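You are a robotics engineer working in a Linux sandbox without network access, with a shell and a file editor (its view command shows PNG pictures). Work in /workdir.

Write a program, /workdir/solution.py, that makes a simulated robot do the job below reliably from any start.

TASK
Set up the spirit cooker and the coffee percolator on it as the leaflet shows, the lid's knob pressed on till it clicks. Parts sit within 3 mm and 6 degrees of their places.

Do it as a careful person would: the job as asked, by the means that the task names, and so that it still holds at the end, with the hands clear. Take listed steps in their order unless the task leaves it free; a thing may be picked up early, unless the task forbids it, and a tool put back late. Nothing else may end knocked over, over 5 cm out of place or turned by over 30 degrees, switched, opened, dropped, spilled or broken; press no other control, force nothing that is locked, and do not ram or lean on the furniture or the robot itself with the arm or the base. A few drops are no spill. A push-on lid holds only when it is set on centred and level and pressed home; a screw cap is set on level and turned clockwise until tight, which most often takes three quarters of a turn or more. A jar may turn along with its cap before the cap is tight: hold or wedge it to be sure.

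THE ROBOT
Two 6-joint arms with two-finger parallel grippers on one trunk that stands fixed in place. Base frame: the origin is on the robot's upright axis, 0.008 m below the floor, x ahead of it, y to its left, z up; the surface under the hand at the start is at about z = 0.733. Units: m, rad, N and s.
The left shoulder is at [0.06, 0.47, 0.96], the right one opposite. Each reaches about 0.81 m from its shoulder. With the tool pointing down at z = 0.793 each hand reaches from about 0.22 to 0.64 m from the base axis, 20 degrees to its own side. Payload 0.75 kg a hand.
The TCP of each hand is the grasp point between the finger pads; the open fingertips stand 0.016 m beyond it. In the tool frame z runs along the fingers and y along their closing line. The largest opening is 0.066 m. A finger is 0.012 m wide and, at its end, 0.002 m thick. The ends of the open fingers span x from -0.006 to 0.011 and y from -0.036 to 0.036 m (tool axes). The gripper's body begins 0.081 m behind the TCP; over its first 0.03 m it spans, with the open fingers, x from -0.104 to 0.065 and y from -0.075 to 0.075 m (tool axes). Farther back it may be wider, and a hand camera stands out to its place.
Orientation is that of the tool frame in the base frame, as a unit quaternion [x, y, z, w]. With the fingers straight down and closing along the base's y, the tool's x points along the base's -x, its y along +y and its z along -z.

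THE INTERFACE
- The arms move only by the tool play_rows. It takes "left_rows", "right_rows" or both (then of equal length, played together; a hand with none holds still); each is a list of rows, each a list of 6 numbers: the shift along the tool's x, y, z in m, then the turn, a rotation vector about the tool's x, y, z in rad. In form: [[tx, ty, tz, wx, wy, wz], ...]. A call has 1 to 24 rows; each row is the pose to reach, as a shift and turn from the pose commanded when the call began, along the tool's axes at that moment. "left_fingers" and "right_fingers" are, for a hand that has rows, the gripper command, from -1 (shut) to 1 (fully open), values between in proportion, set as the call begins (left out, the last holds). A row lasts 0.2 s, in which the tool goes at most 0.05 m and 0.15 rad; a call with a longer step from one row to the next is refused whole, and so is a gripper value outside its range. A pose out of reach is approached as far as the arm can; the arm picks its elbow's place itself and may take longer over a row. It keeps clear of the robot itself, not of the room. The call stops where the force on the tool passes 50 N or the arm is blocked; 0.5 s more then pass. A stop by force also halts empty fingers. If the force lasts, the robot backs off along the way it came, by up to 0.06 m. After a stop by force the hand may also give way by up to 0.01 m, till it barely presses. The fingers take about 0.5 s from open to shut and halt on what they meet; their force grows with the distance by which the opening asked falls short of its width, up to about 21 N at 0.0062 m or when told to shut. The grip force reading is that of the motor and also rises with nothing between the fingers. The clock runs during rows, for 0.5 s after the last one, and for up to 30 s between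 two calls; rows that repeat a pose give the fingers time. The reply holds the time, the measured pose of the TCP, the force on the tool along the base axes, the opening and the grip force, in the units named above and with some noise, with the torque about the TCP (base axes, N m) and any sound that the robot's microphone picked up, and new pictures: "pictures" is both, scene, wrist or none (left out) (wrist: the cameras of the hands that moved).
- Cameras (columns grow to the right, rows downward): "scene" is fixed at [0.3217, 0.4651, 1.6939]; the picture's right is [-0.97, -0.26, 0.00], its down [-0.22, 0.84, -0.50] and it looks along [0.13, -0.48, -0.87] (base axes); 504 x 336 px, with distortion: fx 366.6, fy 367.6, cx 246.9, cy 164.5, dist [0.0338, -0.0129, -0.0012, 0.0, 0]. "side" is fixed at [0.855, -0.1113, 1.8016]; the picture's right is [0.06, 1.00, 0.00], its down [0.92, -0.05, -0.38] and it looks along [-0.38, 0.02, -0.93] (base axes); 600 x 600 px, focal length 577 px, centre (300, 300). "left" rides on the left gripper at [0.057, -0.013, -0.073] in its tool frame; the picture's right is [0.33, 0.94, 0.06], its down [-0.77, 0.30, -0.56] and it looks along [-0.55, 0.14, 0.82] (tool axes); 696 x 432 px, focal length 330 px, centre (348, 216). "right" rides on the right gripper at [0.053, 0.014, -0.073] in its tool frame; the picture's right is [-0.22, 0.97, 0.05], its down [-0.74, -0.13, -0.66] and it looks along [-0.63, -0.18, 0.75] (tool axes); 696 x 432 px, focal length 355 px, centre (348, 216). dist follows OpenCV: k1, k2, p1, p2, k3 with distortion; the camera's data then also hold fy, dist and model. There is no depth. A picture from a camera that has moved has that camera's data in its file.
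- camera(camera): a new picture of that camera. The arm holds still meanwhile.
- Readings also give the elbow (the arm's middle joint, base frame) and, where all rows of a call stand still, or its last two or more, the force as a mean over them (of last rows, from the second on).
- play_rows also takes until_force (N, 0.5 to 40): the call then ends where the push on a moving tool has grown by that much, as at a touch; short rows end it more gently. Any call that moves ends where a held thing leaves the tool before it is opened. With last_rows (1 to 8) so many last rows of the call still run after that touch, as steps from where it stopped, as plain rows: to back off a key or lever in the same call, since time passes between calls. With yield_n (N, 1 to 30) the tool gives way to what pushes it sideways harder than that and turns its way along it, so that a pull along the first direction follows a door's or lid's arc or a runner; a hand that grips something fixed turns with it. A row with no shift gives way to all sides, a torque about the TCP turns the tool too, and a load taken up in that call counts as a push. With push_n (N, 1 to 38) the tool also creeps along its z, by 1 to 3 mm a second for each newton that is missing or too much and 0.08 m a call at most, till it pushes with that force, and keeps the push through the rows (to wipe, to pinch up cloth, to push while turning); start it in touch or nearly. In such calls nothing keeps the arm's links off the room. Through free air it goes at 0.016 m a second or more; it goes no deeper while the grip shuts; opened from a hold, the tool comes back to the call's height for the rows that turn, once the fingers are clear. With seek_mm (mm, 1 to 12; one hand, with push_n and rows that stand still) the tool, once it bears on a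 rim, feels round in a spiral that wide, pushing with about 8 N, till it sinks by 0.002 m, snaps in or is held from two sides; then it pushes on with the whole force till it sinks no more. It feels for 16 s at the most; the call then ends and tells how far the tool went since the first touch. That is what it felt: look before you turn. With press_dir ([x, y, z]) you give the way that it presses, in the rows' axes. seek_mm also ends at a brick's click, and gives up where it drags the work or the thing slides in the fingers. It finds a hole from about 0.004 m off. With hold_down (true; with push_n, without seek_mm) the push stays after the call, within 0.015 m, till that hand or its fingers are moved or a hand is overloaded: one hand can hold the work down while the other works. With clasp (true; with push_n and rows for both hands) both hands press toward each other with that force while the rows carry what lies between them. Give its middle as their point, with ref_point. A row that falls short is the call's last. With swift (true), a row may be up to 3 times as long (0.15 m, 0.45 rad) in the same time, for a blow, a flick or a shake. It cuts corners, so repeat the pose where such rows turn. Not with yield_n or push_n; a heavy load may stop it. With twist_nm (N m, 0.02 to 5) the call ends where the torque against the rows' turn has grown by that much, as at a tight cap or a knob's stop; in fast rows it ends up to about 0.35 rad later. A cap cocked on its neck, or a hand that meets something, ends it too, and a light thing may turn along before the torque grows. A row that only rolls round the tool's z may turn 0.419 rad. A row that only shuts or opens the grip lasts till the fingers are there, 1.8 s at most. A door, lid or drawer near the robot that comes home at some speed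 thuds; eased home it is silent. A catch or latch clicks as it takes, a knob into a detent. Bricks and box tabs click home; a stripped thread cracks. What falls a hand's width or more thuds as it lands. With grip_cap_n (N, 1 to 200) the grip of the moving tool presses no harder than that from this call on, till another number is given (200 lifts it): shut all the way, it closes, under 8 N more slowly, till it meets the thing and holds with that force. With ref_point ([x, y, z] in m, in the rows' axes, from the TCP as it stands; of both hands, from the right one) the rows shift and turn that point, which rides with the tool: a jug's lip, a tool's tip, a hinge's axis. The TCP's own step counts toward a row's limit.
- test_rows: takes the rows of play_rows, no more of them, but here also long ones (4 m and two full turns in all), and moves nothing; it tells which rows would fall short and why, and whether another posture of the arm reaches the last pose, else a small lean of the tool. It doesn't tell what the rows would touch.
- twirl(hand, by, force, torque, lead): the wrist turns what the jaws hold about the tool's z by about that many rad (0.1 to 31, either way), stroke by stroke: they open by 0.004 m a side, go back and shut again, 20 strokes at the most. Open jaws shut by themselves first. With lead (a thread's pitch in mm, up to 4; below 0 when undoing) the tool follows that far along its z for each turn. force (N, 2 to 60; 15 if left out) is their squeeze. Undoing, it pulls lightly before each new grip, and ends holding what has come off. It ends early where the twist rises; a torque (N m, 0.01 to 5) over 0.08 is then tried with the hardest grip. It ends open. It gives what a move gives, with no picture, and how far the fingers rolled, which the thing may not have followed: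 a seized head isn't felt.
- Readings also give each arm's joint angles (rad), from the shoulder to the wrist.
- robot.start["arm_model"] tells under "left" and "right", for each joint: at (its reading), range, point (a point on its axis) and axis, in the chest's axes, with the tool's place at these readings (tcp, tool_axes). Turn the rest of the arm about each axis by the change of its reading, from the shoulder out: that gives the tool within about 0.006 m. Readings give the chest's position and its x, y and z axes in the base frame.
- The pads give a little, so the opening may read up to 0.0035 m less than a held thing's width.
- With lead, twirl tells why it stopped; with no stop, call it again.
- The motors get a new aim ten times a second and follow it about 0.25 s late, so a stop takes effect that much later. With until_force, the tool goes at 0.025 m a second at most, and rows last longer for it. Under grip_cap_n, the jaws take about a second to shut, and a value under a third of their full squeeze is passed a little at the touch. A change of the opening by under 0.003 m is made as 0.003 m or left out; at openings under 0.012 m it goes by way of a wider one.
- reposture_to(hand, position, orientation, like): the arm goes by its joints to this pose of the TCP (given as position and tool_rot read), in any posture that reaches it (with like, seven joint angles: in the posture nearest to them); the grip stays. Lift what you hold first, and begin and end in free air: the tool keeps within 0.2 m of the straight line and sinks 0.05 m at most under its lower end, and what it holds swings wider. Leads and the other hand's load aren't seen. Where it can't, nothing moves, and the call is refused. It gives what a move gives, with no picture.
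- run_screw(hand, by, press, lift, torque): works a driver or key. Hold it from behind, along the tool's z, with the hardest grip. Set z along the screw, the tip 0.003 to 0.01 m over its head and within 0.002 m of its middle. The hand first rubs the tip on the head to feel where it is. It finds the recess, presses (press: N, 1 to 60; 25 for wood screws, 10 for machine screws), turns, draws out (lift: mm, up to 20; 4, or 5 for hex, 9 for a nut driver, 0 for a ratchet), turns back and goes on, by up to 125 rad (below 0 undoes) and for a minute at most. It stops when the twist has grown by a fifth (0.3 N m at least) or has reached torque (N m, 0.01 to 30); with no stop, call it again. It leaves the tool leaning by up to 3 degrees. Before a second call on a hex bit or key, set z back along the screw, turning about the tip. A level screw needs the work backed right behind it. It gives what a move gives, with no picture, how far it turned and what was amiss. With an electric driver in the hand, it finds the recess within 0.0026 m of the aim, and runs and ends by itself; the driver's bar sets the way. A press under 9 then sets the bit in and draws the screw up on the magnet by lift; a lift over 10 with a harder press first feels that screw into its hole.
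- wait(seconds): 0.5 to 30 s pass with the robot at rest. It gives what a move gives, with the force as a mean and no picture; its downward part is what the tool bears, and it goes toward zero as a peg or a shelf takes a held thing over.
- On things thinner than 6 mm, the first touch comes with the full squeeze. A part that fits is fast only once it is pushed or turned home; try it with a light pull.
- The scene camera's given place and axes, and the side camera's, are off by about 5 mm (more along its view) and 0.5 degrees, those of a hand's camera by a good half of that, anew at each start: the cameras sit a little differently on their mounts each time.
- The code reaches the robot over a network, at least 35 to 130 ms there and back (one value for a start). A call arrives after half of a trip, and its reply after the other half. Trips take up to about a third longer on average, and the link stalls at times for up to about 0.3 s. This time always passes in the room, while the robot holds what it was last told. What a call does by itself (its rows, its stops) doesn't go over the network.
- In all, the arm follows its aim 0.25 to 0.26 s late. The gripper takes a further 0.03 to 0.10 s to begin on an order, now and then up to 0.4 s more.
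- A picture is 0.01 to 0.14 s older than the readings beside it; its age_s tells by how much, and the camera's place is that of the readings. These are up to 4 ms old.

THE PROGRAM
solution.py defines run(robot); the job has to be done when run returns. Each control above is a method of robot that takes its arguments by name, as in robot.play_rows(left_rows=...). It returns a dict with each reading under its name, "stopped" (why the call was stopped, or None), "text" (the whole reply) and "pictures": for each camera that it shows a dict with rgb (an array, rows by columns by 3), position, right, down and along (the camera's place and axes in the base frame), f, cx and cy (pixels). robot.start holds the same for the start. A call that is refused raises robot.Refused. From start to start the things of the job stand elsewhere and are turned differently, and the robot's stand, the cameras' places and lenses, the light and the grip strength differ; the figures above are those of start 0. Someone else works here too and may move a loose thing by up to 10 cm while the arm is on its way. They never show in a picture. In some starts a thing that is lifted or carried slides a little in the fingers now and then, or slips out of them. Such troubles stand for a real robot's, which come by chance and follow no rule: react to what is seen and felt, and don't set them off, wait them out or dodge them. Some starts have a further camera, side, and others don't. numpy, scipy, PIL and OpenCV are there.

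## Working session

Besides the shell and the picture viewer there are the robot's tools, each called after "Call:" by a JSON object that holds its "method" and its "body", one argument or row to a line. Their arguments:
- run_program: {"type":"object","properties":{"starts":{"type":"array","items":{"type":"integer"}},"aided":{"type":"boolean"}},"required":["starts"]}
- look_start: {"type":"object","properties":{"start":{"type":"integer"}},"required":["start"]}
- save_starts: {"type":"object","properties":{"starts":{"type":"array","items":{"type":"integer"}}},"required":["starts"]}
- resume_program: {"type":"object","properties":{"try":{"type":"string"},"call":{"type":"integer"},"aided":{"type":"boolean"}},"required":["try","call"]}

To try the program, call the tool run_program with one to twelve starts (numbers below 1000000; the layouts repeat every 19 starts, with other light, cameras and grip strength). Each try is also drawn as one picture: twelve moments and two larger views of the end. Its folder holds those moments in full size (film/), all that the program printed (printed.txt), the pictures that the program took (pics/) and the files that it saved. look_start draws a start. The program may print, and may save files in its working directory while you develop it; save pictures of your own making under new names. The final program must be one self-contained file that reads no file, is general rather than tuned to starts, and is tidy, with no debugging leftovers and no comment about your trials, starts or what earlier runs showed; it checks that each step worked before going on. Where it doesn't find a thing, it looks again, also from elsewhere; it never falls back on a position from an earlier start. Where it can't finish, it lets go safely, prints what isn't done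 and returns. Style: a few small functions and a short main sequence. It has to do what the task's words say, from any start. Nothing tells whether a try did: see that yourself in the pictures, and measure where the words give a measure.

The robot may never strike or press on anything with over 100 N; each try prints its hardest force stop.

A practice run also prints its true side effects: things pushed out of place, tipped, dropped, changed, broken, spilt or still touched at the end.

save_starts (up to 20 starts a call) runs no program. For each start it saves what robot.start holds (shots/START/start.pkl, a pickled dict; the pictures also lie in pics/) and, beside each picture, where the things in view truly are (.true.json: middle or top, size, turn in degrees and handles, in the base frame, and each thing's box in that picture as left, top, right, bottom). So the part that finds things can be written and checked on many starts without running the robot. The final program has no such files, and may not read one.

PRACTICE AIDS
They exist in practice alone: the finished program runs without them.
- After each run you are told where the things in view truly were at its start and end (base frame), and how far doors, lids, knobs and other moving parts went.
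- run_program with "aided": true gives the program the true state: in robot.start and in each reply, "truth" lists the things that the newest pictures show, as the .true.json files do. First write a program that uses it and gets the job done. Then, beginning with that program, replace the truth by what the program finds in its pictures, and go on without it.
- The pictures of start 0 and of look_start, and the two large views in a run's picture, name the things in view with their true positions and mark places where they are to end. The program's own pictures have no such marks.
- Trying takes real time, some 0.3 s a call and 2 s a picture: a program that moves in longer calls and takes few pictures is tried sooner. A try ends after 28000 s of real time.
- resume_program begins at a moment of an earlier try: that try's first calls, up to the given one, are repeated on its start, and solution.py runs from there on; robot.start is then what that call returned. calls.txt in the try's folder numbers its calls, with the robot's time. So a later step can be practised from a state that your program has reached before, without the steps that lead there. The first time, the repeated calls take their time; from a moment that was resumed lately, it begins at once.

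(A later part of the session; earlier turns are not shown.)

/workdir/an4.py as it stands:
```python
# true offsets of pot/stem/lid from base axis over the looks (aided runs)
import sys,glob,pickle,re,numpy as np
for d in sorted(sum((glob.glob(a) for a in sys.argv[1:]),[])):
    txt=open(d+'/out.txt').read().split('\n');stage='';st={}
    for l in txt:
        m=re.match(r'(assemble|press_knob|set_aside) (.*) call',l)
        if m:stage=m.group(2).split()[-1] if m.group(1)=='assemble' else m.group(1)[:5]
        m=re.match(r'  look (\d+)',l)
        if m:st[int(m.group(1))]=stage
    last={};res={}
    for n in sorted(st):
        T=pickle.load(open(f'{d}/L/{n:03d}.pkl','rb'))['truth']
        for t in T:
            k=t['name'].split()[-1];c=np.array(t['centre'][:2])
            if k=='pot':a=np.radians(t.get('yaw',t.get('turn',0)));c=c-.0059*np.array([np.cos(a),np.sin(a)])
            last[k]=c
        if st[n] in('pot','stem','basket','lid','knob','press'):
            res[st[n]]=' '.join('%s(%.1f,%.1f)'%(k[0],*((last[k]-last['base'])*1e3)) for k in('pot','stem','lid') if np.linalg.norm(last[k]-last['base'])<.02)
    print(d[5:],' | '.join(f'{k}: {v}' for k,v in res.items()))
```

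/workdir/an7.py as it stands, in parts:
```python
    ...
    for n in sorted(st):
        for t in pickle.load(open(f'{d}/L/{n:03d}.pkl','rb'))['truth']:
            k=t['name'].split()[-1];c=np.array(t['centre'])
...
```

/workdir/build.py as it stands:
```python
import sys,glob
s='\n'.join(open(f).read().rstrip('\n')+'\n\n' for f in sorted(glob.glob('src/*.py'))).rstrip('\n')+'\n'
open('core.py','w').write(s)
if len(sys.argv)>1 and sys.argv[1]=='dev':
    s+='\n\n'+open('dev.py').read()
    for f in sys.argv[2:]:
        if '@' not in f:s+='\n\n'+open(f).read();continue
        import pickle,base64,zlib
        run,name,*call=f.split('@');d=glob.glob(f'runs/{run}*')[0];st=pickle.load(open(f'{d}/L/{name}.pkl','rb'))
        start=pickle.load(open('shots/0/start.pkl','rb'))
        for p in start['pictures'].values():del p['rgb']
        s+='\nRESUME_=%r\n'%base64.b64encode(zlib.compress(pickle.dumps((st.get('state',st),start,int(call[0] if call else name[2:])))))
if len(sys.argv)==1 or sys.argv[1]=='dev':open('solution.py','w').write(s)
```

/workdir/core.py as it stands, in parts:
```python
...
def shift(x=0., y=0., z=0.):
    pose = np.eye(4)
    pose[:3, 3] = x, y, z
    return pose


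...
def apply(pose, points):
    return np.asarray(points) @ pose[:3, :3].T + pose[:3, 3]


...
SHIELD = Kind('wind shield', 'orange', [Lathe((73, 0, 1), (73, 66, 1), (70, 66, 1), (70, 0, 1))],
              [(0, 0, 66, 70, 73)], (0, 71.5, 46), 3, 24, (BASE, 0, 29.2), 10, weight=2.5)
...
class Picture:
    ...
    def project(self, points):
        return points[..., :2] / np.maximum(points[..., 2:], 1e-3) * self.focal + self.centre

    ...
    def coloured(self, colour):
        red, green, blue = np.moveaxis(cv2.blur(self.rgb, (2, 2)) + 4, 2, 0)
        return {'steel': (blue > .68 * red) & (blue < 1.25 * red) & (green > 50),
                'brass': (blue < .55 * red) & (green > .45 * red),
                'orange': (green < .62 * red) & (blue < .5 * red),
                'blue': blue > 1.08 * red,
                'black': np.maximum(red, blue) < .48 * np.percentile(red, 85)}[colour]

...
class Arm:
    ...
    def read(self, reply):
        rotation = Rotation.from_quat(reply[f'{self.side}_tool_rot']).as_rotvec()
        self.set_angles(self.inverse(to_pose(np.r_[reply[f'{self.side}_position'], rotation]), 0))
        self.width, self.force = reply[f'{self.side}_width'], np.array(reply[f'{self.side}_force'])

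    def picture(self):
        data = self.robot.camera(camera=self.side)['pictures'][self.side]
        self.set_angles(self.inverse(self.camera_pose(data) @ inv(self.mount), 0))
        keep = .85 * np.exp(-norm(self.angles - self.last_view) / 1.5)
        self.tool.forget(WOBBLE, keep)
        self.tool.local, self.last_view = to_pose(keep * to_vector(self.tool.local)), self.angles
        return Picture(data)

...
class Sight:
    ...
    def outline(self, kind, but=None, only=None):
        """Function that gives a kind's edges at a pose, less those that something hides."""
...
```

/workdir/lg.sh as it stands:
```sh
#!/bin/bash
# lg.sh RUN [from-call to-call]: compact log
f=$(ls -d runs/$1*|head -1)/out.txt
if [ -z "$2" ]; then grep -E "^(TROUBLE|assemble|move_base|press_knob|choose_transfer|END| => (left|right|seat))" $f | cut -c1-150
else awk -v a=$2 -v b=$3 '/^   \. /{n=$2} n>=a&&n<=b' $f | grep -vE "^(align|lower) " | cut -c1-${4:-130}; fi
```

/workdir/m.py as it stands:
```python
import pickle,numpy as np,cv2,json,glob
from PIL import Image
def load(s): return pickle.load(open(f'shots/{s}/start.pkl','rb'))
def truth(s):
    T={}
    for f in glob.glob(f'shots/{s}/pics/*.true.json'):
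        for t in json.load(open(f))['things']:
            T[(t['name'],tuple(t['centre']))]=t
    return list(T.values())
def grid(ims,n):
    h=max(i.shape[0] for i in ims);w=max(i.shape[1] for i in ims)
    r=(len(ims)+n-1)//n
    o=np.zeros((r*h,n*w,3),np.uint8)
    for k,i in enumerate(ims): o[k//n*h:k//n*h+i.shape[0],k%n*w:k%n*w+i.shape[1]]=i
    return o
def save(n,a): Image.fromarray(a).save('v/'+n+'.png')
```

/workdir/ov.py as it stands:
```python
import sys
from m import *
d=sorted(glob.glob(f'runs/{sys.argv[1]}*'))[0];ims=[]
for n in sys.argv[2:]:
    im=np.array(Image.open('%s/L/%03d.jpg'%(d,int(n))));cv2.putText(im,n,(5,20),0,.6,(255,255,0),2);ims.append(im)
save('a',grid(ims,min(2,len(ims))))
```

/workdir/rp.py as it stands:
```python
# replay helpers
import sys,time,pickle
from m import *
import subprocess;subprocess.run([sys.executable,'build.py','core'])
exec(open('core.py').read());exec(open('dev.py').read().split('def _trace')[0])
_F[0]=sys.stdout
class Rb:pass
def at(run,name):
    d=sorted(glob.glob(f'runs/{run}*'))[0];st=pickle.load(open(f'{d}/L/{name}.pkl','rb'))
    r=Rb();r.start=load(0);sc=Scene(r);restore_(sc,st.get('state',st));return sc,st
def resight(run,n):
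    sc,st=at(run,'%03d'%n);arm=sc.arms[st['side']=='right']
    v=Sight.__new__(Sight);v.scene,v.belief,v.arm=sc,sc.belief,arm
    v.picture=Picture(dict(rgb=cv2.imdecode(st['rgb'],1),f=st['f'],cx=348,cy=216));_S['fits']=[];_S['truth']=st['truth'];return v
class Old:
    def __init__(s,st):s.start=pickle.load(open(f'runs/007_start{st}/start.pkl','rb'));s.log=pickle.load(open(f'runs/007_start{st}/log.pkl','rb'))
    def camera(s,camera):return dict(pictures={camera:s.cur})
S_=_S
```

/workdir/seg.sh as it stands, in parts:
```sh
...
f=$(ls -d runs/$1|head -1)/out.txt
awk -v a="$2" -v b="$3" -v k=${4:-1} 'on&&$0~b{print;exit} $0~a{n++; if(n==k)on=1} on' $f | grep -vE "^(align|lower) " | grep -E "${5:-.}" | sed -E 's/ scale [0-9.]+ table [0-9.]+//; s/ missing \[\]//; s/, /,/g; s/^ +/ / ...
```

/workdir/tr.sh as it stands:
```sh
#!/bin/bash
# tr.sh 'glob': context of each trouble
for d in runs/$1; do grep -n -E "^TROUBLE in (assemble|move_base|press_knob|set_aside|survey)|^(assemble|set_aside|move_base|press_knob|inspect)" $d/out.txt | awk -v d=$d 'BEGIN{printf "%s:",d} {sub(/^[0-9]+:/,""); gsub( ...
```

```bash
cd /workdir && ./lg.sh 027_start55 305 372 120 | grep -vE "knob|stem|lid9|basket|burner" | cut -c1-115 | sed -E 's/, /,/g; s/ scale.*//' | head -120
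```

```text
   . 305 412.9 r 1 [549.9,-239.5,791.2] [-3.7,-1.6,1.7] w 24.6 S-0.3
   . 306 413.7 r 1 [551.5,-240.0,791.2] [1.0,0.5,1.8] w 24.6 S-1.0
 => align [0.0,0.4,-2.1] rot [5.0,2.0,-7.0]
   . 307 415.3 r 4 [551.5,-240.0,791.2] [-2.2,-0.2,0.4] w 2.3 S0.3
lift right call 307
   . 308 416.7 r 4 [546.9,-242.1,804.6] [-0.3,-0.4,-4.7] w 2.3 S2.4
choose_transfer wind shield call 308
 => right lean 0.00 0.1s
place right wind shield base call 308
   . 309 418.5 r 6 [547.3,-241.3,923.8] [-0.2,-0.4,-3.9] w 2.3 S1.9
   . 310 420.9 r 9 [314.1,8.6,925.7] [4.4,8.2,-0.1] w 2.3 S-0.1
   . 311 422.1 r 3 [309.0,10.0,902.9] [0.5,1.7,2.1] w 2.3 S-1.1
  look 48 right call 312 0.3s
      base0 ok 0.82/1012 step[-0.3,0.2,0.0] 0.1deg d[-3.0,-4.0,-0.0] tilt 0/0
      shield5 ok 0.84/1098 step[0.9,0.6,0.6] 0.6deg d[-2.0,-5.0,-1.0] tilt 1/1
      rest3 ok 0.83/134 step[0.1,0.0,-0.1] 0.1deg d[-2.0,-5.0,0.0] tilt 0/0
      rest4 ok 0.81/292 step[0.0,0.0,-0.0] 0.4deg d[-4.0,-5.0,-0.0] tilt 0/0
   . 313 423.5 r 1 [308.0,10.2,890.0] [0.3,2.0,1.9] w 2.3 S-1.0
 => align [-1.2,1.2,2.5] rot [-1.0,0.0,-5.0]
   . 314 424.7 r 3 [311.1,9.2,845.6] [0.5,1.6,1.2] w 2.3 S-0.7
   . 315 425.5 r 1 [310.6,8.2,839.3] [1.2,1.9,1.5] w 2.3 S-0.9
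 => align [0.4,-0.8,-0.2] rot [2.0,1.0,2.0]
view left call 315
   . 316 429.5 l 17 [331.8,177.0,898.1] [2.2,0.0,2.1] w 65.5 S-0.8
  look 49 left call 317 0.3s
      base0 ok 0.91/895 step[-0.3,-0.3,-0.1] 0.1deg d[-3.0,-4.0,-1.0] tilt 0/0
      shield5 ok 0.79/787 step[-0.2,-0.8,-0.7] 0.4deg d[-3.0,-6.0,-1.0] tilt 0/0
      pot6 ok 0.92/248 step[-0.2,-0.7,0.6] 0.1deg d[-2.0,-6.0,-1.0] tilt 0/0
      rest4 -- 0.67/45 d[-4.0,-5.0,-0.0] tilt 0/0
  look 50 right call 318 0.2s
      base0 ok 0.75/1090 step[-0.3,0.5,-0.2] 0.1deg d[-3.0,-5.0,-1.0] tilt 0/0
      shield5 ok 0.81/1104 step[-0.0,0.0,0.1] 0.1deg d[-3.0,-5.0,-1.0] tilt 0/0
      rest2 ok 0.80/407 step[-0.0,0.1,-0.1] 0.2deg d[-3.0,-4.0,-0.0] tilt 0/0
      rest4 ok 0.76/424 step[0.1,0.0,0.1] 0.1deg d[-4.0,-5.0,-0.0] tilt 0/0
   . 319 431.5 r 1 [310.1,7.6,833.4] [-0.8,-3.2,0.5] w 2.3 S0.1
   . 320 432.3 r 1 [310.1,7.3,832.1] [-2.6,-6.1,-0.6] w 2.3 S1.0
   . 321 433.1 r 1 [309.8,7.1,831.1] [-2.0,-3.6,0.1] w 2.3 S0.6
   . 322 433.9 r 1 [309.9,7.5,830.1] [-4.3,-7.3,0.7] w 2.3 S0.7
   . 323 434.7 r 1 [310.9,8.3,830.1] [-2.2,-5.7,0.5] w 2.3 S0.6
   . 324 435.5 r 1 [309.6,8.5,830.0] [-4.1,-6.5,-2.2] w 2.3 S2.1
 => align [-0.3,-0.4,-2.3] rot [1.0,0.0,-1.0]
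   . 325 436.5 r 1 [310.7,11.1,829.2] [-0.9,-2.4,0.0] w 2.3 S0.3
   . 326 437.3 r 1 [310.3,10.1,825.9] [-0.3,-0.6,0.8] w 2.3 S-0.3
   . 327 438.1 r 1 [310.1,9.4,822.8] [1.1,1.0,2.9] w 2.3 S-1.5
   . 328 438.9 r 1 [310.3,9.3,818.1] [1.2,0.9,1.8] w 2.3 S-1.0
 => lower [0.0,0.4,-0.3] rot [0.0,1.0,1.0]
let_go right base call 328
   . 329 440.5 r 4 [309.9,9.1,817.3] [-1.4,-3.2,1.7] w 24.2 S-0.6
climb right call 329
   . 330 441.3 r 1 [308.7,8.0,817.5] [1.8,4.1,-1.8] w 24.2 S0.4
   . 331 442.1 r 1 [308.5,6.6,818.0] [-0.5,-2.2,-2.8] w 24.2 S1.6
   . 332 442.9 r 1 [309.1,7.2,819.2] [-0.3,-1.2,-3.8] w 24.2 S2.1
   . 333 443.8 r 1 [309.8,8.4,824.5] [1.7,1.8,-2.4] w 24.2 S0.9
   . 334 444.6 r 1 [309.7,8.9,829.6] [0.2,0.1,-3.2] w 24.2 S1.6
   . 335 446.0 r 4 [308.9,8.9,860.3] [0.7,0.0,-3.4] w 24.2 S1.6
  look 51 right call 336 0.6s
      base0 ok 0.47/1166 step[-1.7,1.5,0.2] 1.2deg d[-3.0,-5.0,-1.0] tilt 0/0
      shield5 -- 0.37/1747 miss3 d[-12.0,-17.0,-2.0] tilt 0/15
      rest2 -- 0.23/386 miss1 d[-5.0,-6.0,-1.0] tilt 0/8
      rest4 ok 0.74/381 step[0.0,0.4,0.2] 0.4deg d[-4.0,-5.0,-1.0] tilt 0/4
      base0 LOST 0.25/1844 miss1 d[-3.0,-5.0,-1.0] tilt 0/0
      pot6 ok 0.92/248 step[-0.1,-0.2,0.0] 0.1deg d[-2.0,-8.0,-1.0] tilt 0/0
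inspect wind shield call 337
   . 338 450.9 r 3 [308.3,10.0,884.4] [-0.4,0.0,-3.9] w 65.9 S2.0
   . 339 454.8 r 16 [355.9,-441.1,1023.5] [6.6,1.2,1.8] w 65.9 S-0.2
   . 340 455.9 r 3 [353.3,-442.2,1022.0] [0.9,-0.7,1.8] w 65.9 S-0.6
view left call 340
   . 341 457.8 l 6 [386.7,40.8,918.4] [-7.0,7.1,-1.0] w 65.5 S0.8
   . 342 459.0 l 3 [391.0,36.7,925.0] [-7.9,8.0,-2.1] w 65.5 S1.4
  look 53 left call 343 0.3s
      base0 ok 0.62/2460 step[0.2,-0.3,0.5] 1.0deg d[-2.0,-5.0,-1.0] tilt 0/0
      shield5 ok 0.70/1581 MOVED step[3.9,5.9,-1.3] 13.7deg d[-2.0,-6.0,-4.0] tilt 14/15
      pot6 ok 0.86/535 step[0.4,-0.2,-0.5] 0.2deg d[-2.0,-7.0,-1.0] tilt 0/0
      rest2 ok 0.81/231 MOVED step[0.6,-0.1,-0.3] 6.7deg d[-3.0,-5.0,-2.0] tilt 7/8
      rest3 ok 0.77/236 step[0.0,-0.5,-0.0] 0.4deg d[-3.0,-5.0,-0.0] tilt 0/0
      rest4 ok 0.67/216 step[0.2,0.2,-0.1] 0.2deg d[-3.0,-5.0,-1.0] tilt 0/4
   . 344 463.4 l 16 [352.1,451.4,1018.9] [6.5,-0.6,0.7] w 65.5 S0.0
view right call 344
   . 345 466.2 r 11 [307.7,-146.8,919.7] [1.0,1.1,2.8] w 65.9 S-1.0
  look 54 right call 346 0.3s
      base0 ok 0.86/901 step[-0.1,0.1,0.2] 0.3deg d[-2.0,-5.0,-1.0] tilt 0/0
      shield5 ok 0.69/1503 MOVED step[-0.9,3.2,0.7] 1.1deg d[-1.0,-3.0,-4.0] tilt 14/15
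      pot6 ok 0.94/176 step[0.1,-1.1,0.3] 0.3deg d[-1.0,-7.0,-1.0] tilt 0/0
      rest3 ok 0.74/198 step[0.0,-0.1,-0.1] 0.2deg d[-3.0,-5.0,-0.0] tilt 0/0
TROUBLE in assemble the wind shield does not sit right
climb left call 346
   . 347 467.7 l 1 [351.1,452.3,1018.2] [6.5,-0.2,1.7] w 65.5 S-0.2
climb right call 347
   . 348 468.5 r 1 [305.8,-147.4,918.4] [1.6,1.4,-2.2] w 65.9 S0.7
   . 349 469.3 r 1 [304.4,-146.9,921.2] [0.0,0.7,-3.7] w 65.9 S1.3
   . 350 470.1 r 1 [305.8,-146.2,925.3] [0.6,0.6,-3.6] w 65.9 S1.3
   . 351 470.9 r 1 [306.1,-145.6,930.5] [-0.3,-0.3,-4.4] w 65.9 S1.6
   . 352 471.7 r 1 [305.9,-146.0,936.0] [0.0,0.4,-2.7] w 65.9 S0.9
   . 353 472.5 r 1 [305.9,-145.9,940.9] [-0.1,0.5,-4.5] w 65.9 S1.6
   . 354 473.3 r 1 [306.3,-145.5,947.7] [-0.2,-0.3,-4.0] w 65.9 S1.5
   . 355 474.1 r 1 [306.7,-145.2,953.6] [0.3,0.6,-4.5] w 65.9 S1.7
survey  call 355
inspect pot rest call 355
   . 356 476.9 r 11 [355.7,-437.8,1018.8] [-0.1,0.6,-3.7] w 65.9 S0.9
view left call 356
   . 357 481.0 l 17 [283.6,-17.1,886.3] [-3.1,10.4,-0.5] w 65.5 S1.0
  look 55 left call 358 0.9s
      base0 ok 0.82/1403 step[-0.1,0.0,0.3] 0.2deg d[-2.0,-5.0,-1.0] tilt 0/0
      shield5 ok 0.85/1970 MOVED step[0.7,-3.2,0.8] 0.8deg d[-1.0,-6.0,-3.0] tilt 15/15
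      rest2 ok 0.85/122 step[0.1,0.1,0.2] 0.9deg d[-3.0,-5.0,-1.0] tilt 7/8
      rest3 ok 0.86/153 step[0.1,-0.0,0.1] 0.0deg d[-2.0,-5.0,-0.0] tilt 0/0
      rest4 ok 0.70/247 step[0.0,-0.0,0.1] 0.4deg d[-3.0,-5.0,-1.0] tilt 1/4
   . 359 485.7 l 17 [350.9,451.0,1020.5] [5.9,-0.4,1.7] w 65.5 S-0.3
view right call 359
   . 360 489.1 r 14 [304.7,-101.9,895.2] [-3.6,-6.0,0.0] w 65.9 S0.6
  look 56 right call 361 0.6s
      base0 ok 0.87/1348 step[-0.2,-1.1,0.1] 0.2deg d[-2.0,-5.0,-1.0] tilt 0/0
      shield5 ok 0.72/1784 step[-0.9,0.5,0.9] 2.4deg d[-2.0,-5.0,-2.0] tilt 15/15
      pot6 ok 0.88/352 step[0.0,-0.2,-0.0] 0.0deg d[-1.0,-7.0,-1.0] tilt 0/0
      rest2 -- 0.79/55 d[-2.0,-5.0,-1.0] tilt 7/8
      rest3 ok 0.69/135 step[0.0,-0.1,-0.1] 0.1deg d[-2.0,-5.0,-0.0] tilt 0/0
      rest4 -- 0.61/72 d[-3.0,-5.0,-1.0] tilt 1/4
climb left call 361
   . 362 490.6 l 1 [350.2,451.6,1020.2] [6.0,-0.2,1.5] w 65.5 S-0.2
climb right call 362
```

```bash
cd /workdir && cat > tt.py <<'E'
# tt.py RUN names from to : truth of things at looks
import pickle,sys,glob
d=glob.glob(f'runs/{sys.argv[1]}*')[0];names=sys.argv[2].split(',');last=None
for n in range(int(sys.argv[3]),int(sys.argv[4])+1):
    T=pickle.load(open(f'{d}/L/{n:03d}.pkl','rb'))['truth']
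    s=' '.join('%s%s y%d t%d'%(t['name'].split()[-1],[round(1e3*x) for x in t['centre']],t['yaw'],t['tilt']) for t in T if t['name'].split()[-1] in names).replace(', ',',')
    if s!=last:print(n,s)
    last=s
E
python tt.py 027_start55 base,shield 46 53; python ov.py 027_start55 49 50 51 52; grep -n "look" runs/027_start61/out.txt | awk '$6>=300&&$6<=365' | cut -c1-40; python tt.py 027_start61 base,shield,pot 38 52
```

```text
46 base[342,-52,754] y-31 t0 shield[597,-290,762] y-74 t0
48 base[342,-52,754] y-31 t0 shield[342,-51,875] y-88 t1
49 base[342,-52,754] y-31 t0 shield[342,-52,811] y-88 t0
51 base[341,-53,754] y-31 t0 shield[351,-41,791] y-50 t15
680:  look 47 left call 302 0.2s scale 1
686:  look 48 right call 303 0.3s scale 
712:  look 49 right call 318 0.3s scale 
718:  look 50 left call 319 0.3s scale 1
738:  look 51 left call 325 0.2s scale 1
747:  look 52 left call 328 0.2s scale 1
771:  look 53 left call 341 0.7s scale 1
782:  look 54 right call 345 0.3s scale 
789:  look 55 left call 346 0.4s scale 1
814:  look 56 left call 360 0.5s scale 1
819:  look 57 right call 361 0.4s scale 
38 base[350,-10,754] y60 t0 shield[543,-291,762] y89 t0 pot[533,106,778] y9 t0
42 base[349,-10,754] y60 t0 shield[543,-291,762] y89 t0 pot[533,106,778] y9 t0
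46 base[349,-10,754] y60 t0 shield[345,-7,880] y-174 t0 pot[533,106,778] y9 t0
47 base[349,-10,754] y60 t0 shield[350,-10,814] y-176 t0 pot[533,106,778] y9 t0
49 base[349,-10,754] y60 t0 shield[349,-10,791] y-176 t0 pot[533,106,778] y9 t0
```

View /workdir/v/a.png

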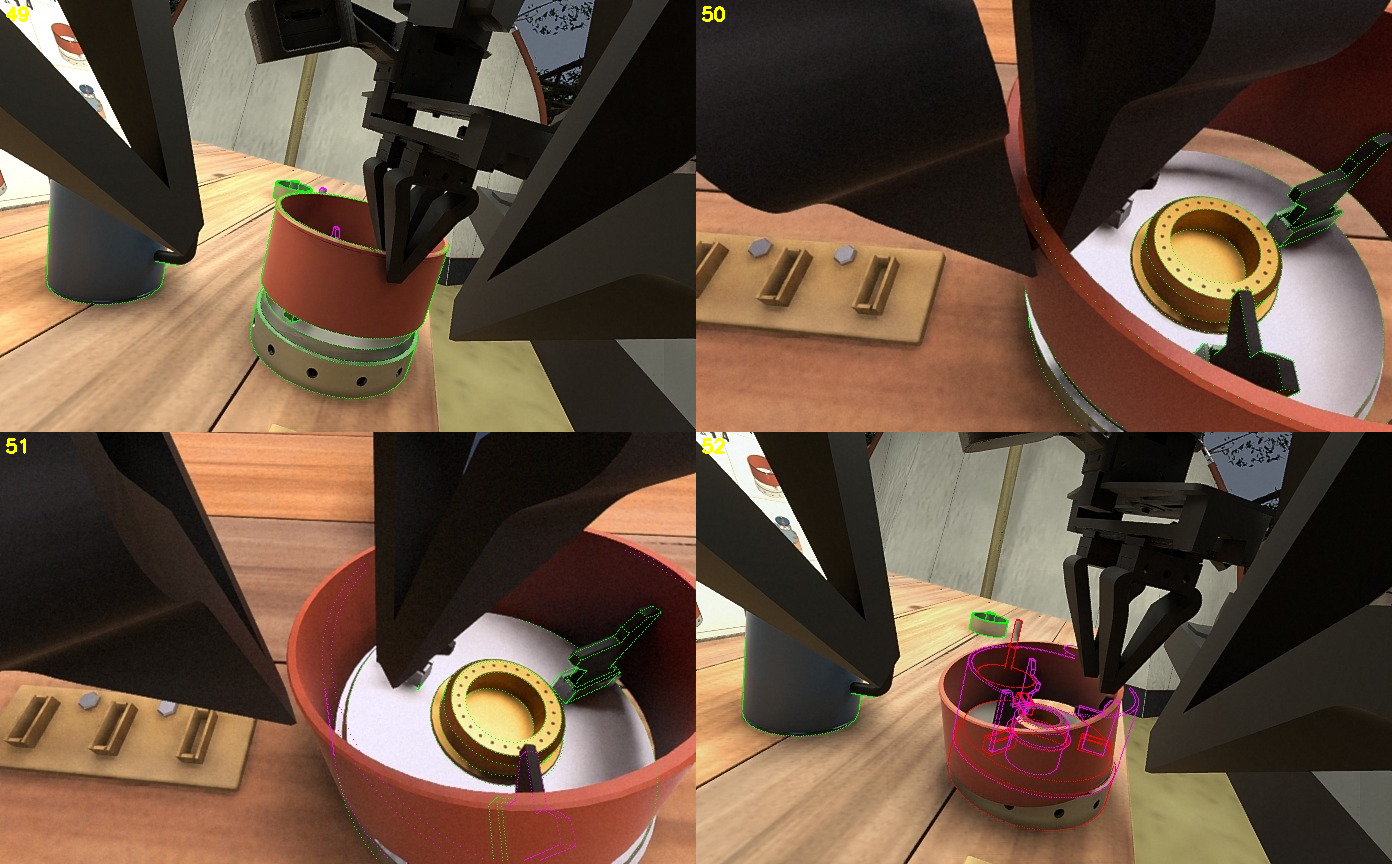

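```bash
cd /workdir && python tt.py 027_start61 base,shield,pot 52 62; cat > an8.py <<'E'
# jumps of seated shield
import pickle,sys,glob,re,numpy as np
for d in sorted(sum((glob.glob(a) for a in sys.argv[1:]),[])):
    txt=open(d+'/out.txt').read()
    looks={int(a):int(b) for a,b in re.findall(r'  look (\d+) \w+ call (\d+)',txt)}
    steps=[(int(c),a) for a,c in re.findall(r'^((?:assemble|set_aside|press_knob|trim) [\w ]+?) call (\d+)',txt,re.M)]
    last=None;out=[];b=None
    for n in looks:
        T={t['name'].split()[-1]:t for t in pickle.load(open(f'{d}/L/{n:03d}.pkl','rb'))['truth']}
        b=T.get('base',b)
        if 'shield' in T and b:
            s=T['shield'];e=np.subtract(s['centre'],b['centre'])*1e3
            if np.hypot(*e[:2])<25 and e[2]<70:
                cur=((s['yaw']-b['yaw'])%360,s['tilt'])
                if last is None:out.append('rel %d'%cur[0])
                if last and (abs((cur[0]-last[0]+180)%360-180)>3 or cur[1]-last[1]>2):out.append('JUMP look %d %s->%s %s'%(n,last,cur,[a for c,a in steps if c<looks[n]][-1]))
                last=cur
            else:last=None
    print(d[5:],'size',b and b['size'][0],*out)
E
python an8.py 'runs/019*' 'runs/021*' 'runs/025*' 'runs/027*' 'runs/018*'
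```

```text
52 base[349,-10,754] y60 t0 shield[349,-10,791] y-176 t0 pot[533,106,778] y9 t0
53 base[349,-10,754] y60 t0 shield[349,-10,791] y-176 t0 pot[351,-7,909] y59 t2
54 base[349,-10,754] y60 t0 shield[349,-10,791] y-176 t0 pot[351,-5,877] y61 t1
56 base[351,-12,754] y67 t0 shield[341,-14,794] y144 t10 pot[352,-5,855] y61 t0
62 base[351,-12,754] y67 t0 shield[341,-14,794] y144 t10 pot[572,-230,822] y-1 t0
018_start0 size 0.148
018_start10 size 0.147 rel 343
018_start11 size 0.148 rel 233
018_start14 size 0.148 rel 247
018_start17 size 0.139 rel 297
018_start2 size 0.141 rel 136
018_start3 size 0.141 rel 308
018_start5 size 0.141 rel 218
018_start8 size 0.14 rel 226
019_start19 size 0.148 rel 336
019_start20 size 0.148 rel 298
019_start21 size 0.141 rel 139
019_start22 size 0.141 rel 307
019_start23 size 0.148 rel 121
019_start24 size 0.141 rel 191
019_start25 size 0.139 rel 25
019_start26 size 0.148 rel 43
019_start27 size 0.14 rel 227
019_start28 size 0.151 rel 201
019_start29 size 0.147 rel 341
019_start30 size 0.148 rel 234
021_start31 size 0.147 rel 171
021_start32 size 0.141 rel 7
021_start33 size 0.148 rel 246
021_start34 size 0.145 rel 278
021_start35 size 0.145 rel 29
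021_start36 size 0.139 rel 304 JUMP look 74 (305.0, 0)->(301.0, 4) set_aside stem rel 311
021_start37 size 0.145 rel 114
021_start38 size 0.148 rel 322
021_start39 size 0.148 rel 308
021_start40 size 0.141
021_start41 size 0.141 rel 308
021_start42 size 0.148 rel 122
025_start40 size 0.141
025_start43 size 0.141 rel 225
025_start44 size 0.139 rel 39
025_start45 size 0.148 rel 40 JUMP look 94 (41.0, 0)->(65.0, 8) press_knob knob rel 67
025_start46 size 0.14 rel 226
025_start47 size 0.151 rel 214
025_start48 size 0.147 rel 348
025_start49 size 0.148 rel 142
025_start50 size 0.147 rel 231
025_start51 size 0.141 rel 6
025_start52 size 0.148 rel 242
025_start53 size 0.145 rel 120
027_start54 size 0.145 rel 29
027_start55 size 0.139 rel 303 JUMP look 51 (303.0, 0)->(341.0, 15) assemble wind shield rel 293
027_start56 size 0.145 rel 114
027_start57 size 0.148 rel 293
027_start58 size 0.148 rel 250
027_start59 size 0.141 rel 137
027_start60 size 0.141 rel 310
027_start61 size 0.148 rel 124 JUMP look 56 (124.0, 0)->(77.0, 10) assemble pot rel 86
027_start62 size 0.141 rel 218
027_start74 size 0.139 rel 67
027_start75 size 0.145 rel 114
027_start78 size 0.141 rel 129
```

```bash
cd /workdir; ./lg.sh 027_start57 528 584 120 | grep -vE "knob|lid9|burner|base0|shield5|rest" | cut -c1-115 | sed -E 's/, /,/g; s/ scale.*//; s/^   \. ([0-9]+) [0-9.]+/ \1/' | head -78; python tt.py 027_start57 base,pot,stem,basket 72 84
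```

```text
 528 r 1 [388.6,-435.5,769.8] [-2.8,-1.3,-2.2] w 31.5 S1.1
 529 r 1 [389.3,-435.3,770.3] [-2.9,0.0,-2.8] w 31.5 S1.4
 => align [-0.5,-0.1,-2.3] rot [1.0,4.0,-2.0]
 530 r 4 [390.0,-435.2,770.7] [-3.3,-0.9,-0.5] w 16.3 S0.6
lift right call 530
 531 r 4 [389.9,-434.7,796.6] [0.7,1.3,-4.5] w 16.3 S1.2
choose_transfer basket call 531
 => right lean 0.50 0.0s
place right basket stem call 531
 532 r 6 [388.0,-436.1,994.1] [-1.0,-0.1,-3.9] w 16.3 S1.1
 533 r 22 [452.0,9.3,994.0] [-6.9,-10.4,-3.4] w 16.3 S1.8
 534 r 3 [450.5,16.1,970.5] [6.2,9.8,2.1] w 16.3 S-1.0
  look 82 right call 535 0.1s
      basket8 ok 0.85/1722 step[0.4,0.4,0.5] 0.2deg d[5.0,-1.0,-2.0] tilt 1/1
 536 r 1 [449.7,14.9,955.8] [7.7,11.0,1.8] w 16.3 S-1.0
 537 r 1 [451.8,12.4,952.6] [8.5,11.8,1.1] w 16.3 S-0.6
 => align [-0.3,0.6,-2.3] rot [-9.0,-17.0,-5.0]
view left call 537
 538 l 15 [500.9,179.2,1049.0] [-8.9,3.4,-2.5] w 66.0 S0.4
  look 83 left call 539 0.3s
      pot6 ok 0.79/802 step[0.3,0.0,0.2] 0.5deg d[3.0,-2.0,-2.0] tilt 0/0
      stem7 -- 0.69/32 d[3.0,-2.0,-3.0] tilt 0/0
      basket8 ok 0.81/686 step[0.5,0.4,1.3] 0.1deg d[3.0,-1.0,-1.0] tilt 1/1
  look 84 right call 540 0.1s
      pot6 -- 0.87/78 d[3.0,-2.0,-2.0] tilt 0/0
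      basket8 ok 0.86/1722 step[-0.0,-0.0,-0.0] 0.1deg d[4.0,-2.0,-1.0] tilt 1/1
 541 r 1 [453.6,11.5,949.3] [7.8,11.4,1.2] w 16.3 S-0.7
 542 r 1 [453.6,10.3,949.0] [9.2,12.7,1.0] w 16.3 S-0.6
 543 r 1 [453.6,10.5,949.6] [5.7,7.7,-0.7] w 16.3 S0.4
 544 r 1 [453.6,10.5,949.6] [5.6,8.0,-0.2] w 16.3 S0.1
 545 r 1 [453.6,10.5,949.6] [6.1,7.0,-1.1] w 16.3 S0.6
 546 r 1 [454.2,11.5,949.7] [7.9,11.9,1.5] w 16.3 S-0.9
 547 r 1 [453.0,11.7,948.1] [9.3,11.5,-0.3] w 16.3 S0.2
 => align [0.5,0.5,1.4] rot [2.0,3.0,-2.0]
 548 r 1 [451.2,11.0,941.4] [-1.3,-1.3,-2.3] w 16.3 S1.3
 549 r 1 [451.3,11.5,941.7] [2.1,1.7,1.4] w 16.3 S-0.7
 550 r 1 [452.7,11.9,940.8] [3.4,3.1,1.9] w 16.3 S-1.1
 551 r 1 [451.8,11.0,935.0] [-4.6,-7.1,-0.8] w 16.3 S0.6
 552 r 1 [451.9,11.1,931.1] [-1.1,-1.1,1.2] w 16.3 S-0.5
 553 r 1 [453.3,12.2,926.5] [2.1,1.7,2.7] w 16.3 S-1.6
 554 r 1 [452.5,11.6,920.4] [1.6,3.5,1.3] w 16.3 S-0.8
 555 r 1 [453.0,11.2,914.9] [-2.1,-1.9,0.7] w 16.3 S-0.3
 556 r 1 [454.1,10.3,910.8] [0.3,1.3,1.2] w 16.3 S-0.7
 557 r 1 [453.6,10.6,903.5] [-1.3,-0.2,1.2] w 16.3 S-0.5
 558 r 1 [452.6,11.4,896.5] [4.7,5.9,0.3] w 16.3 S-0.5
 => lower [-0.9,0.5,-4.5] rot [-1.0,-10.0,-6.0]
centre right call 558
 559 r 1 [452.8,10.9,896.3] [6.0,9.0,3.3] w 16.3 S-2.6
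 560 r 1 [452.8,10.9,896.3] [3.4,5.1,1.5] w 16.3 S-1.5
 561 r 1 [452.6,10.3,896.5] [6.5,10.1,0.8] w 16.3 S-1.4
let_go right stem call 561
 562 r 4 [451.9,8.6,895.5] [4.5,5.2,-1.1] w 32.4 S0.1
climb right call 562
 563 r 1 [450.8,7.0,894.6] [-1.0,1.2,-2.7] w 32.4 S1.5
 564 r 1 [451.0,6.1,896.7] [-1.4,-1.8,-2.9] w 32.4 S1.8
 565 r 1 [451.8,7.3,900.6] [-1.0,-1.0,-3.2] w 32.4 S2.0
 566 r 1 [451.0,8.7,904.7] [-0.1,-1.7,-4.3] w 32.4 S2.6
 567 r 4 [451.4,9.2,935.1] [-0.8,-1.8,-4.8] w 32.4 S2.9
  look 85 right call 568 0.2s
      pot6 ok 0.90/1270 step[-1.9,-0.1,0.6] 0.6deg d[3.0,-2.0,-2.0] tilt 0/0
      stem7 -- 0.88/66 d[5.0,0.0,-3.0] tilt 0/0
      basket8 ok 0.83/1383 step[0.5,2.0,-0.1] 0.1deg d[3.0,-2.0,-2.0] tilt 0/0
  look 86 left call 569 0.3s
      pot6 ok 0.73/909 step[-0.1,0.2,0.2] 0.2deg d[3.0,-2.0,-2.0] tilt 0/0
      stem7 -- 0.66/28 d[5.0,1.0,-3.0] tilt 0/0
      basket8 ok 0.79/485 step[-0.3,0.1,0.7] 0.2deg d[3.0,-1.0,-1.0] tilt 0/0
inspect basket call 569
 570 r 3 [450.0,7.9,974.7] [-1.7,-1.9,-3.0] w 66.0 S1.7
 571 r 24 [385.4,-416.4,1036.0] [5.9,0.5,1.7] w 66.0 S-0.3
 572 r 3 [346.9,-445.2,1031.1] [5.5,1.3,2.0] w 66.0 S-0.4
 573 r 3 [344.2,-445.2,1028.6] [1.9,0.0,2.3] w 66.0 S-0.6
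view left call 573
 574 l 19 [363.1,7.2,982.1] [-1.3,4.4,0.1] w 66.0 S-0.0
  look 87 left call 575 0.2s
      pot6 ok 0.72/1467 MOVED step[-1.6,1.3,0.3] 0.6deg d[2.0,-3.0,-2.0] tilt 0/0
      stem7 -- 0.52/42 d[4.0,-1.0,-3.0] tilt 0/0
      basket8 ok 0.84/770 step[0.3,-0.2,-0.3] 0.2deg d[2.0,-3.0,-1.0] tilt 0/0
 576 l 15 [349.8,447.3,1019.2] [5.2,-0.4,1.2] w 66.0 S0.0
72 base[456,23,759] y-17 t0 pot[453,28,859] y102 t0 stem[728,-421,778] y7 t0 basket[388,-440,753] y11 t0
75 base[456,23,759] y-17 t0 pot[453,28,859] y102 t0 stem[452,25,992] y64 t1 basket[388,-440,753] y11 t0
76 base[456,23,759] y-17 t0 pot[453,28,859] y102 t0 stem[457,23,964] y64 t1 basket[388,-440,753] y11 t0
78 base[456,23,759] y-17 t0 pot[453,28,859] y102 t0 stem[456,24,859] y64 t0 basket[388,-440,753] y11 t0
82 base[456,23,759] y-17 t0 pot[453,28,859] y102 t0 stem[456,24,859] y64 t0 basket[453,27,956] y173 t1
83 base[456,23,759] y-17 t0 pot[453,28,859] y102 t0 stem[456,24,859] y64 t0 basket[455,23,939] y172 t1
```

```bash
cd /workdir && python an4.py 'runs/025*' 'runs/027*' 2>&1 | cut -c1-170; ./lg.sh 027_start54 0 84 140 | grep -E "look" | sed -E 's/ scale.*table [0-9.]+//' | cut -c1-130
```

```text
025_start40 
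025_start43 pot: p(0.2,1.1) | stem: p(0.3,0.0) s(2.0,-1.0) | basket: p(0.3,0.0) s(1.0,-1.0) | lid: p(0.3,0.0) s(1.0,-1.0) l(0.0,-1.0) | knob: p(0.3,-1.0) s(1.0,-1.0) l(-1
025_start44 pot: p(-1.3,-1.1) | stem: p(-2.4,-2.2) s(-1.0,-1.0) | basket: p(-2.4,-2.2) s(-1.0,-1.0) | lid: p(-2.4,-1.2) s(-1.0,-1.0) l(-2.0,-1.0) | knob: p(-1.4,-1.2) s(0
025_start45 pot: p(-0.1,-0.2) | stem: p(-0.1,-0.2) s(0.0,-1.0) | basket: p(-0.1,-0.2) s(0.0,1.0) | lid: p(-0.1,-0.2) s(0.0,1.0) l(0.0,-1.0) | knob: p(-0.1,-0.2) s(-1.0,-1
025_start46 pot: p(-0.9,-1.1) | stem: p(-0.9,-0.1) s(0.0,-1.0) | basket: p(-0.9,-0.1) s(-1.0,0.0) | lid: p(-0.9,-0.1) s(-1.0,0.0) l(0.0,0.0) | knob: p(-0.9,-0.1) s(-1.0,0
025_start47 pot: p(0.2,1.1) | stem: p(0.2,1.1) s(1.0,0.0) | basket: p(0.2,1.1) s(1.0,1.0) | lid: p(0.2,1.1) s(1.0,1.0) l(0.0,1.0) | knob: p(0.2,1.1) s(1.0,1.0) l(0.0,1.0)
025_start48 pot: p(-0.8,-0.2) | stem: p(-0.8,-0.2) s(-1.0,0.0) | basket: p(-0.8,-0.2) s(0.0,-1.0) | lid: p(-0.8,-0.2) s(0.0,-1.0) l(-1.0,0.0) | knob: p(-0.8,-0.2) s(0.0,-
025_start49 pot: p(0.2,-0.9) | stem: p(0.2,-0.9) s(1.0,0.0) | basket: p(0.2,-0.9) s(1.0,0.0) | lid: p(2.3,0.1) s(3.0,1.0) l(1.0,0.0) | knob: p(2.3,1.1) s(2.0,2.0) l(1.0,1
025_start50 pot: p(-0.7,1.4) | stem: p(-0.7,1.5) s(0.0,1.0) | basket: p(-0.7,1.4) s(0.0,0.0) | lid: p(0.3,1.4) s(1.0,0.0) l(0.0,0.0) | knob: p(0.3,-0.6) s(1.0,-1.0) l(0.0
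025_start51 pot: p(-1.1,1.0) | stem: p(-0.0,1.1) s(1.0,0.0) | basket: p(-0.1,1.0) s(0.0,0.0) | lid: p(-0.1,1.0) s(0.0,-1.0) l(1.0,-1.0) | knob: p(-0.1,1.0) s(0.0,-1.0) l(
025_start52 pot: p(-0.9,2.0) | stem: p(-1.0,0.1) s(1.0,-1.0) | basket: p(-1.0,0.1) s(0.0,-1.0) | lid: p(0.0,1.1) s(0.0,-1.0) l(1.0,1.0) | knob: p(0.0,1.1) s(0.0,-1.0) l(1
025_start53 pot: p(1.4,-0.7) | stem: p(1.4,0.3) s(1.0,-1.0) | basket: p(1.4,0.3) s(1.0,0.0) | lid: p(0.4,0.3) s(0.0,1.0) l(0.0,1.0) | knob: p(0.4,0.3) s(0.0,1.0) l(0.0,0.
027_start54 pot: p(1.3,-0.4) | stem: p(1.3,-0.4) s(0.0,-1.0) | basket: p(1.3,-0.4) s(0.0,0.0) | lid: p(1.3,-1.4) s(0.0,0.0) l(1.0,-2.0) | knob: p(1.3,-1.4) s(0.0,0.0) l(1
027_start55 pot: p(-1.3,-1.9) | stem: p(-1.3,-0.9) s(0.0,0.0) | basket: p(-1.3,-0.9) s(0.0,0.0) | lid: p(-0.3,-0.9) s(0.0,0.0) l(0.0,-1.0) | knob: p(-0.3,-0.9) s(0.0,0.0)
027_start56 pot: p(3.2,0.6) | stem: p(0.2,-2.4) s(-1.0,-2.0) | basket: p(0.2,-1.4) s(1.0,0.0) | lid: p(0.2,-1.4) s(1.0,1.0) l(1.0,0.0) | knob: p(0.2,-1.4) s(1.0,0.0) l(1.
027_start57 pot: p(-1.8,-0.8) | stem: p(-1.8,-0.8) s(0.0,1.0) | basket: p(-1.8,-1.8) s(-1.0,-1.0) | lid: p(-1.8,-1.8) s(-1.0,-1.0) l(-1.0,-1.0) | knob: p(-1.8,-1.8) s(-1.
027_start58 pot: p(0.1,-0.9) | stem: p(0.1,-0.9) s(-1.0,0.0) | basket: p(0.1,-1.0) s(0.0,-1.0) | lid: p(1.1,1.0) s(2.0,2.0) l(1.0,1.0) | knob: p(1.1,1.0) s(2.0,1.0) l(1.0
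027_start59 pot: p(-1.0,-0.9) | stem: p(-1.0,-0.9) s(1.0,0.0) | basket: p(-1.0,-0.9) s(0.0,0.0) | lid: p(-1.0,0.1) s(-1.0,1.0) l(-1.0,-1.0) | knob: p(-1.0,0.1) s(-1.0,1.0
027_start60 pot: p(-2.1,-1.0) | stem: p(-1.1,-1.0) s(0.0,-1.0) | basket: p(-1.1,-1.0) s(0.0,-1.0) | lid: p(0.8,-0.1) s(2.0,0.0) l(1.0,0.0) | knob: p(0.8,-0.1) s(2.0,0.0) 
027_start61 pot: p(-0.6,0.7) | stem: p(-0.6,0.7) s(0.0,1.0) | basket: p(-0.6,0.7) s(0.0,0.0) | lid: p(-0.6,0.7) s(0.0,0.0) l(0.0,0.0) | knob: p(-0.6,0.7) s(0.0,0.0) l(0.0
027_start62 pot: p(-0.8,1.2) | stem: p(0.2,1.2) s(-1.0,0.0) | basket: p(0.2,1.2) s(0.0,-2.0) | lid: p(0.2,-0.8) s(0.0,-3.0) l(0.0,0.0) | knob: p(0.2,0.2) s(0.0,-3.0) l(0.
027_start74 pot: p(1.0,-0.9) | stem: p(2.0,-0.9) s(0.0,-1.0) | basket: p(1.0,-0.9) s(0.0,0.0) | lid: p(1.0,-0.9) s(0.0,0.0) l(1.0,0.0) | knob: p(1.0,-0.9) s(0.0,0.0) l(1.
027_start75 pot: p(-1.2,-0.2) | stem: p(-1.2,-0.2) s(1.0,-1.0) | basket: p(-1.2,-0.2) s(-1.0,0.0) | lid: p(-0.2,0.9) s(0.0,0.0) l(1.0,0.0) | knob: p(-0.2,0.8) s(0.0,1.0) 
027_start78 pot: p(-0.3,-1.1) | stem: p(-0.3,-1.1) s(-1.0,-1.0) | basket: p(-0.3,-1.1) s(-1.0,-1.0) | lid: p(-1.4,-1.2) s(-1.0,0.0) l(-1.0,0.0) | knob: p(-1.4,-1.2) s(-1.
  look 0 left call 3 32.9s missing ['base', 'pot rest', 'wind shield', 'pot', 'stem', 'basket', 'lid', 'knob']
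  look 1 right call 7 62.2s missing ['base', 'pot rest', 'wind shield', 'pot', 'lid']
  look 2 right call 9 31.5s missing ['base', 'pot rest', 'wind shield', 'pot']
  look 3 left call 12 38.0s missing ['wind shield', 'pot']
  look 4 left call 15 15.5s missing ['wind shield', 'pot']
  look 5 right call 18 6.1s missing ['wind shield', 'pot']
  look 6 left call 22 8.6s missing ['wind shield']
  look 7 left call 24 0.3s missing ['wind shield']
  look 8 right call 27 0.8s missing ['wind shield']
  look 9 right call 29 0.3s missing ['wind shield']
  look 10 right call 31 0.5s missing ['wind shield']
  look 11 right call 33 0.5s missing ['wind shield']
  look 12 left call 37 1.0s missing ['wind shield']
  look 13 left call 39 0.9s missing ['wind shield']
  look 14 right call 42 0.2s missing ['wind shield']
  look 15 left call 44 0.3s missing ['wind shield']
  look 16 right call 49 0.3s missing ['wind shield']
  look 17 right call 52 0.1s missing ['wind shield']
  look 18 left call 56 0.2s missing ['wind shield']
  look 19 right call 60 0.5s missing ['wind shield']
  look 20 right call 62 0.2s missing ['wind shield']
  look 21 left call 64 0.1s missing ['wind shield']
  look 22 left call 66 0.2s missing ['wind shield']
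  look 23 right call 69 0.1s missing ['wind shield']
  look 24 right call 72 0.2s missing ['wind shield']
  look 25 right call 74 0.2s missing ['wind shield']
  look 26 left call 78 0.1s missing ['wind shield']
  look 27 left call 80 0.6s missing []
  look 28 right call 83 0.5s missing []
```

```bash
cd /workdir && python ov.py 027_start54 1 2 5 27; python - <<'E'
from rp import *
for n in (1,2,5,8,9,27,28):
    v=resight('027_start54',n);t=[t for t in S_['truth'] if 'shield' in t['name']][0]
    M=inv(v.arm.camera.pose)@shift(*t['centre'])@shift(z=-.033);e=v.outline(SHIELD)(M)
    if not len(e):print(n,'none');continue
    area=np.zeros((432,696),np.uint8);cv2.fillConvexPoly(area,cv2.convexHull(np.int32(v.picture.project(apply(M,e[:,:3])))),1)
    px=v.picture.rgb[area>0]+4
    print(n,len(px),'fill %.2f'%v.picture.coloured('orange')[area>0].mean(),'g/r',np.percentile(px[:,1]/px[:,0],[10,30,50,70,90]).round(2),'b/r',np.percentile(px[:,2]/px[:,0],[10,30,50,70,90]).round(2))
E
```

```text
1 13144 fill 0.00 g/r [0.64 0.69 0.85 0.89 0.92] b/r [0.26 0.34 0.69 0.75 0.8 ]
2 1657 fill 0.00 g/r [0.71 0.78 0.94 0.95 0.97] b/r [0.37 0.53 0.84 0.86 0.88]
5 12948 fill 0.01 g/r [0.63 0.66 0.67 0.68 0.77] b/r [0.25 0.28 0.3  0.32 0.49]
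8 15203 fill 0.00 g/r [0.65 0.67 0.77 0.86 0.9 ] b/r [0.27 0.31 0.49 0.74 0.78]
9 13792 fill 0.00 g/r [0.64 0.69 0.84 0.88 0.9 ] b/r [0.26 0.33 0.69 0.74 0.76]
27 8649 fill 0.80 g/r [0.47 0.48 0.52 0.54 0.71] b/r [0.19 0.2  0.25 0.29 0.63]
28 18479 fill 0.00 g/r [0.64 0.67 0.71 0.87 0.91] b/r [0.26 0.3  0.37 0.73 0.78]
```

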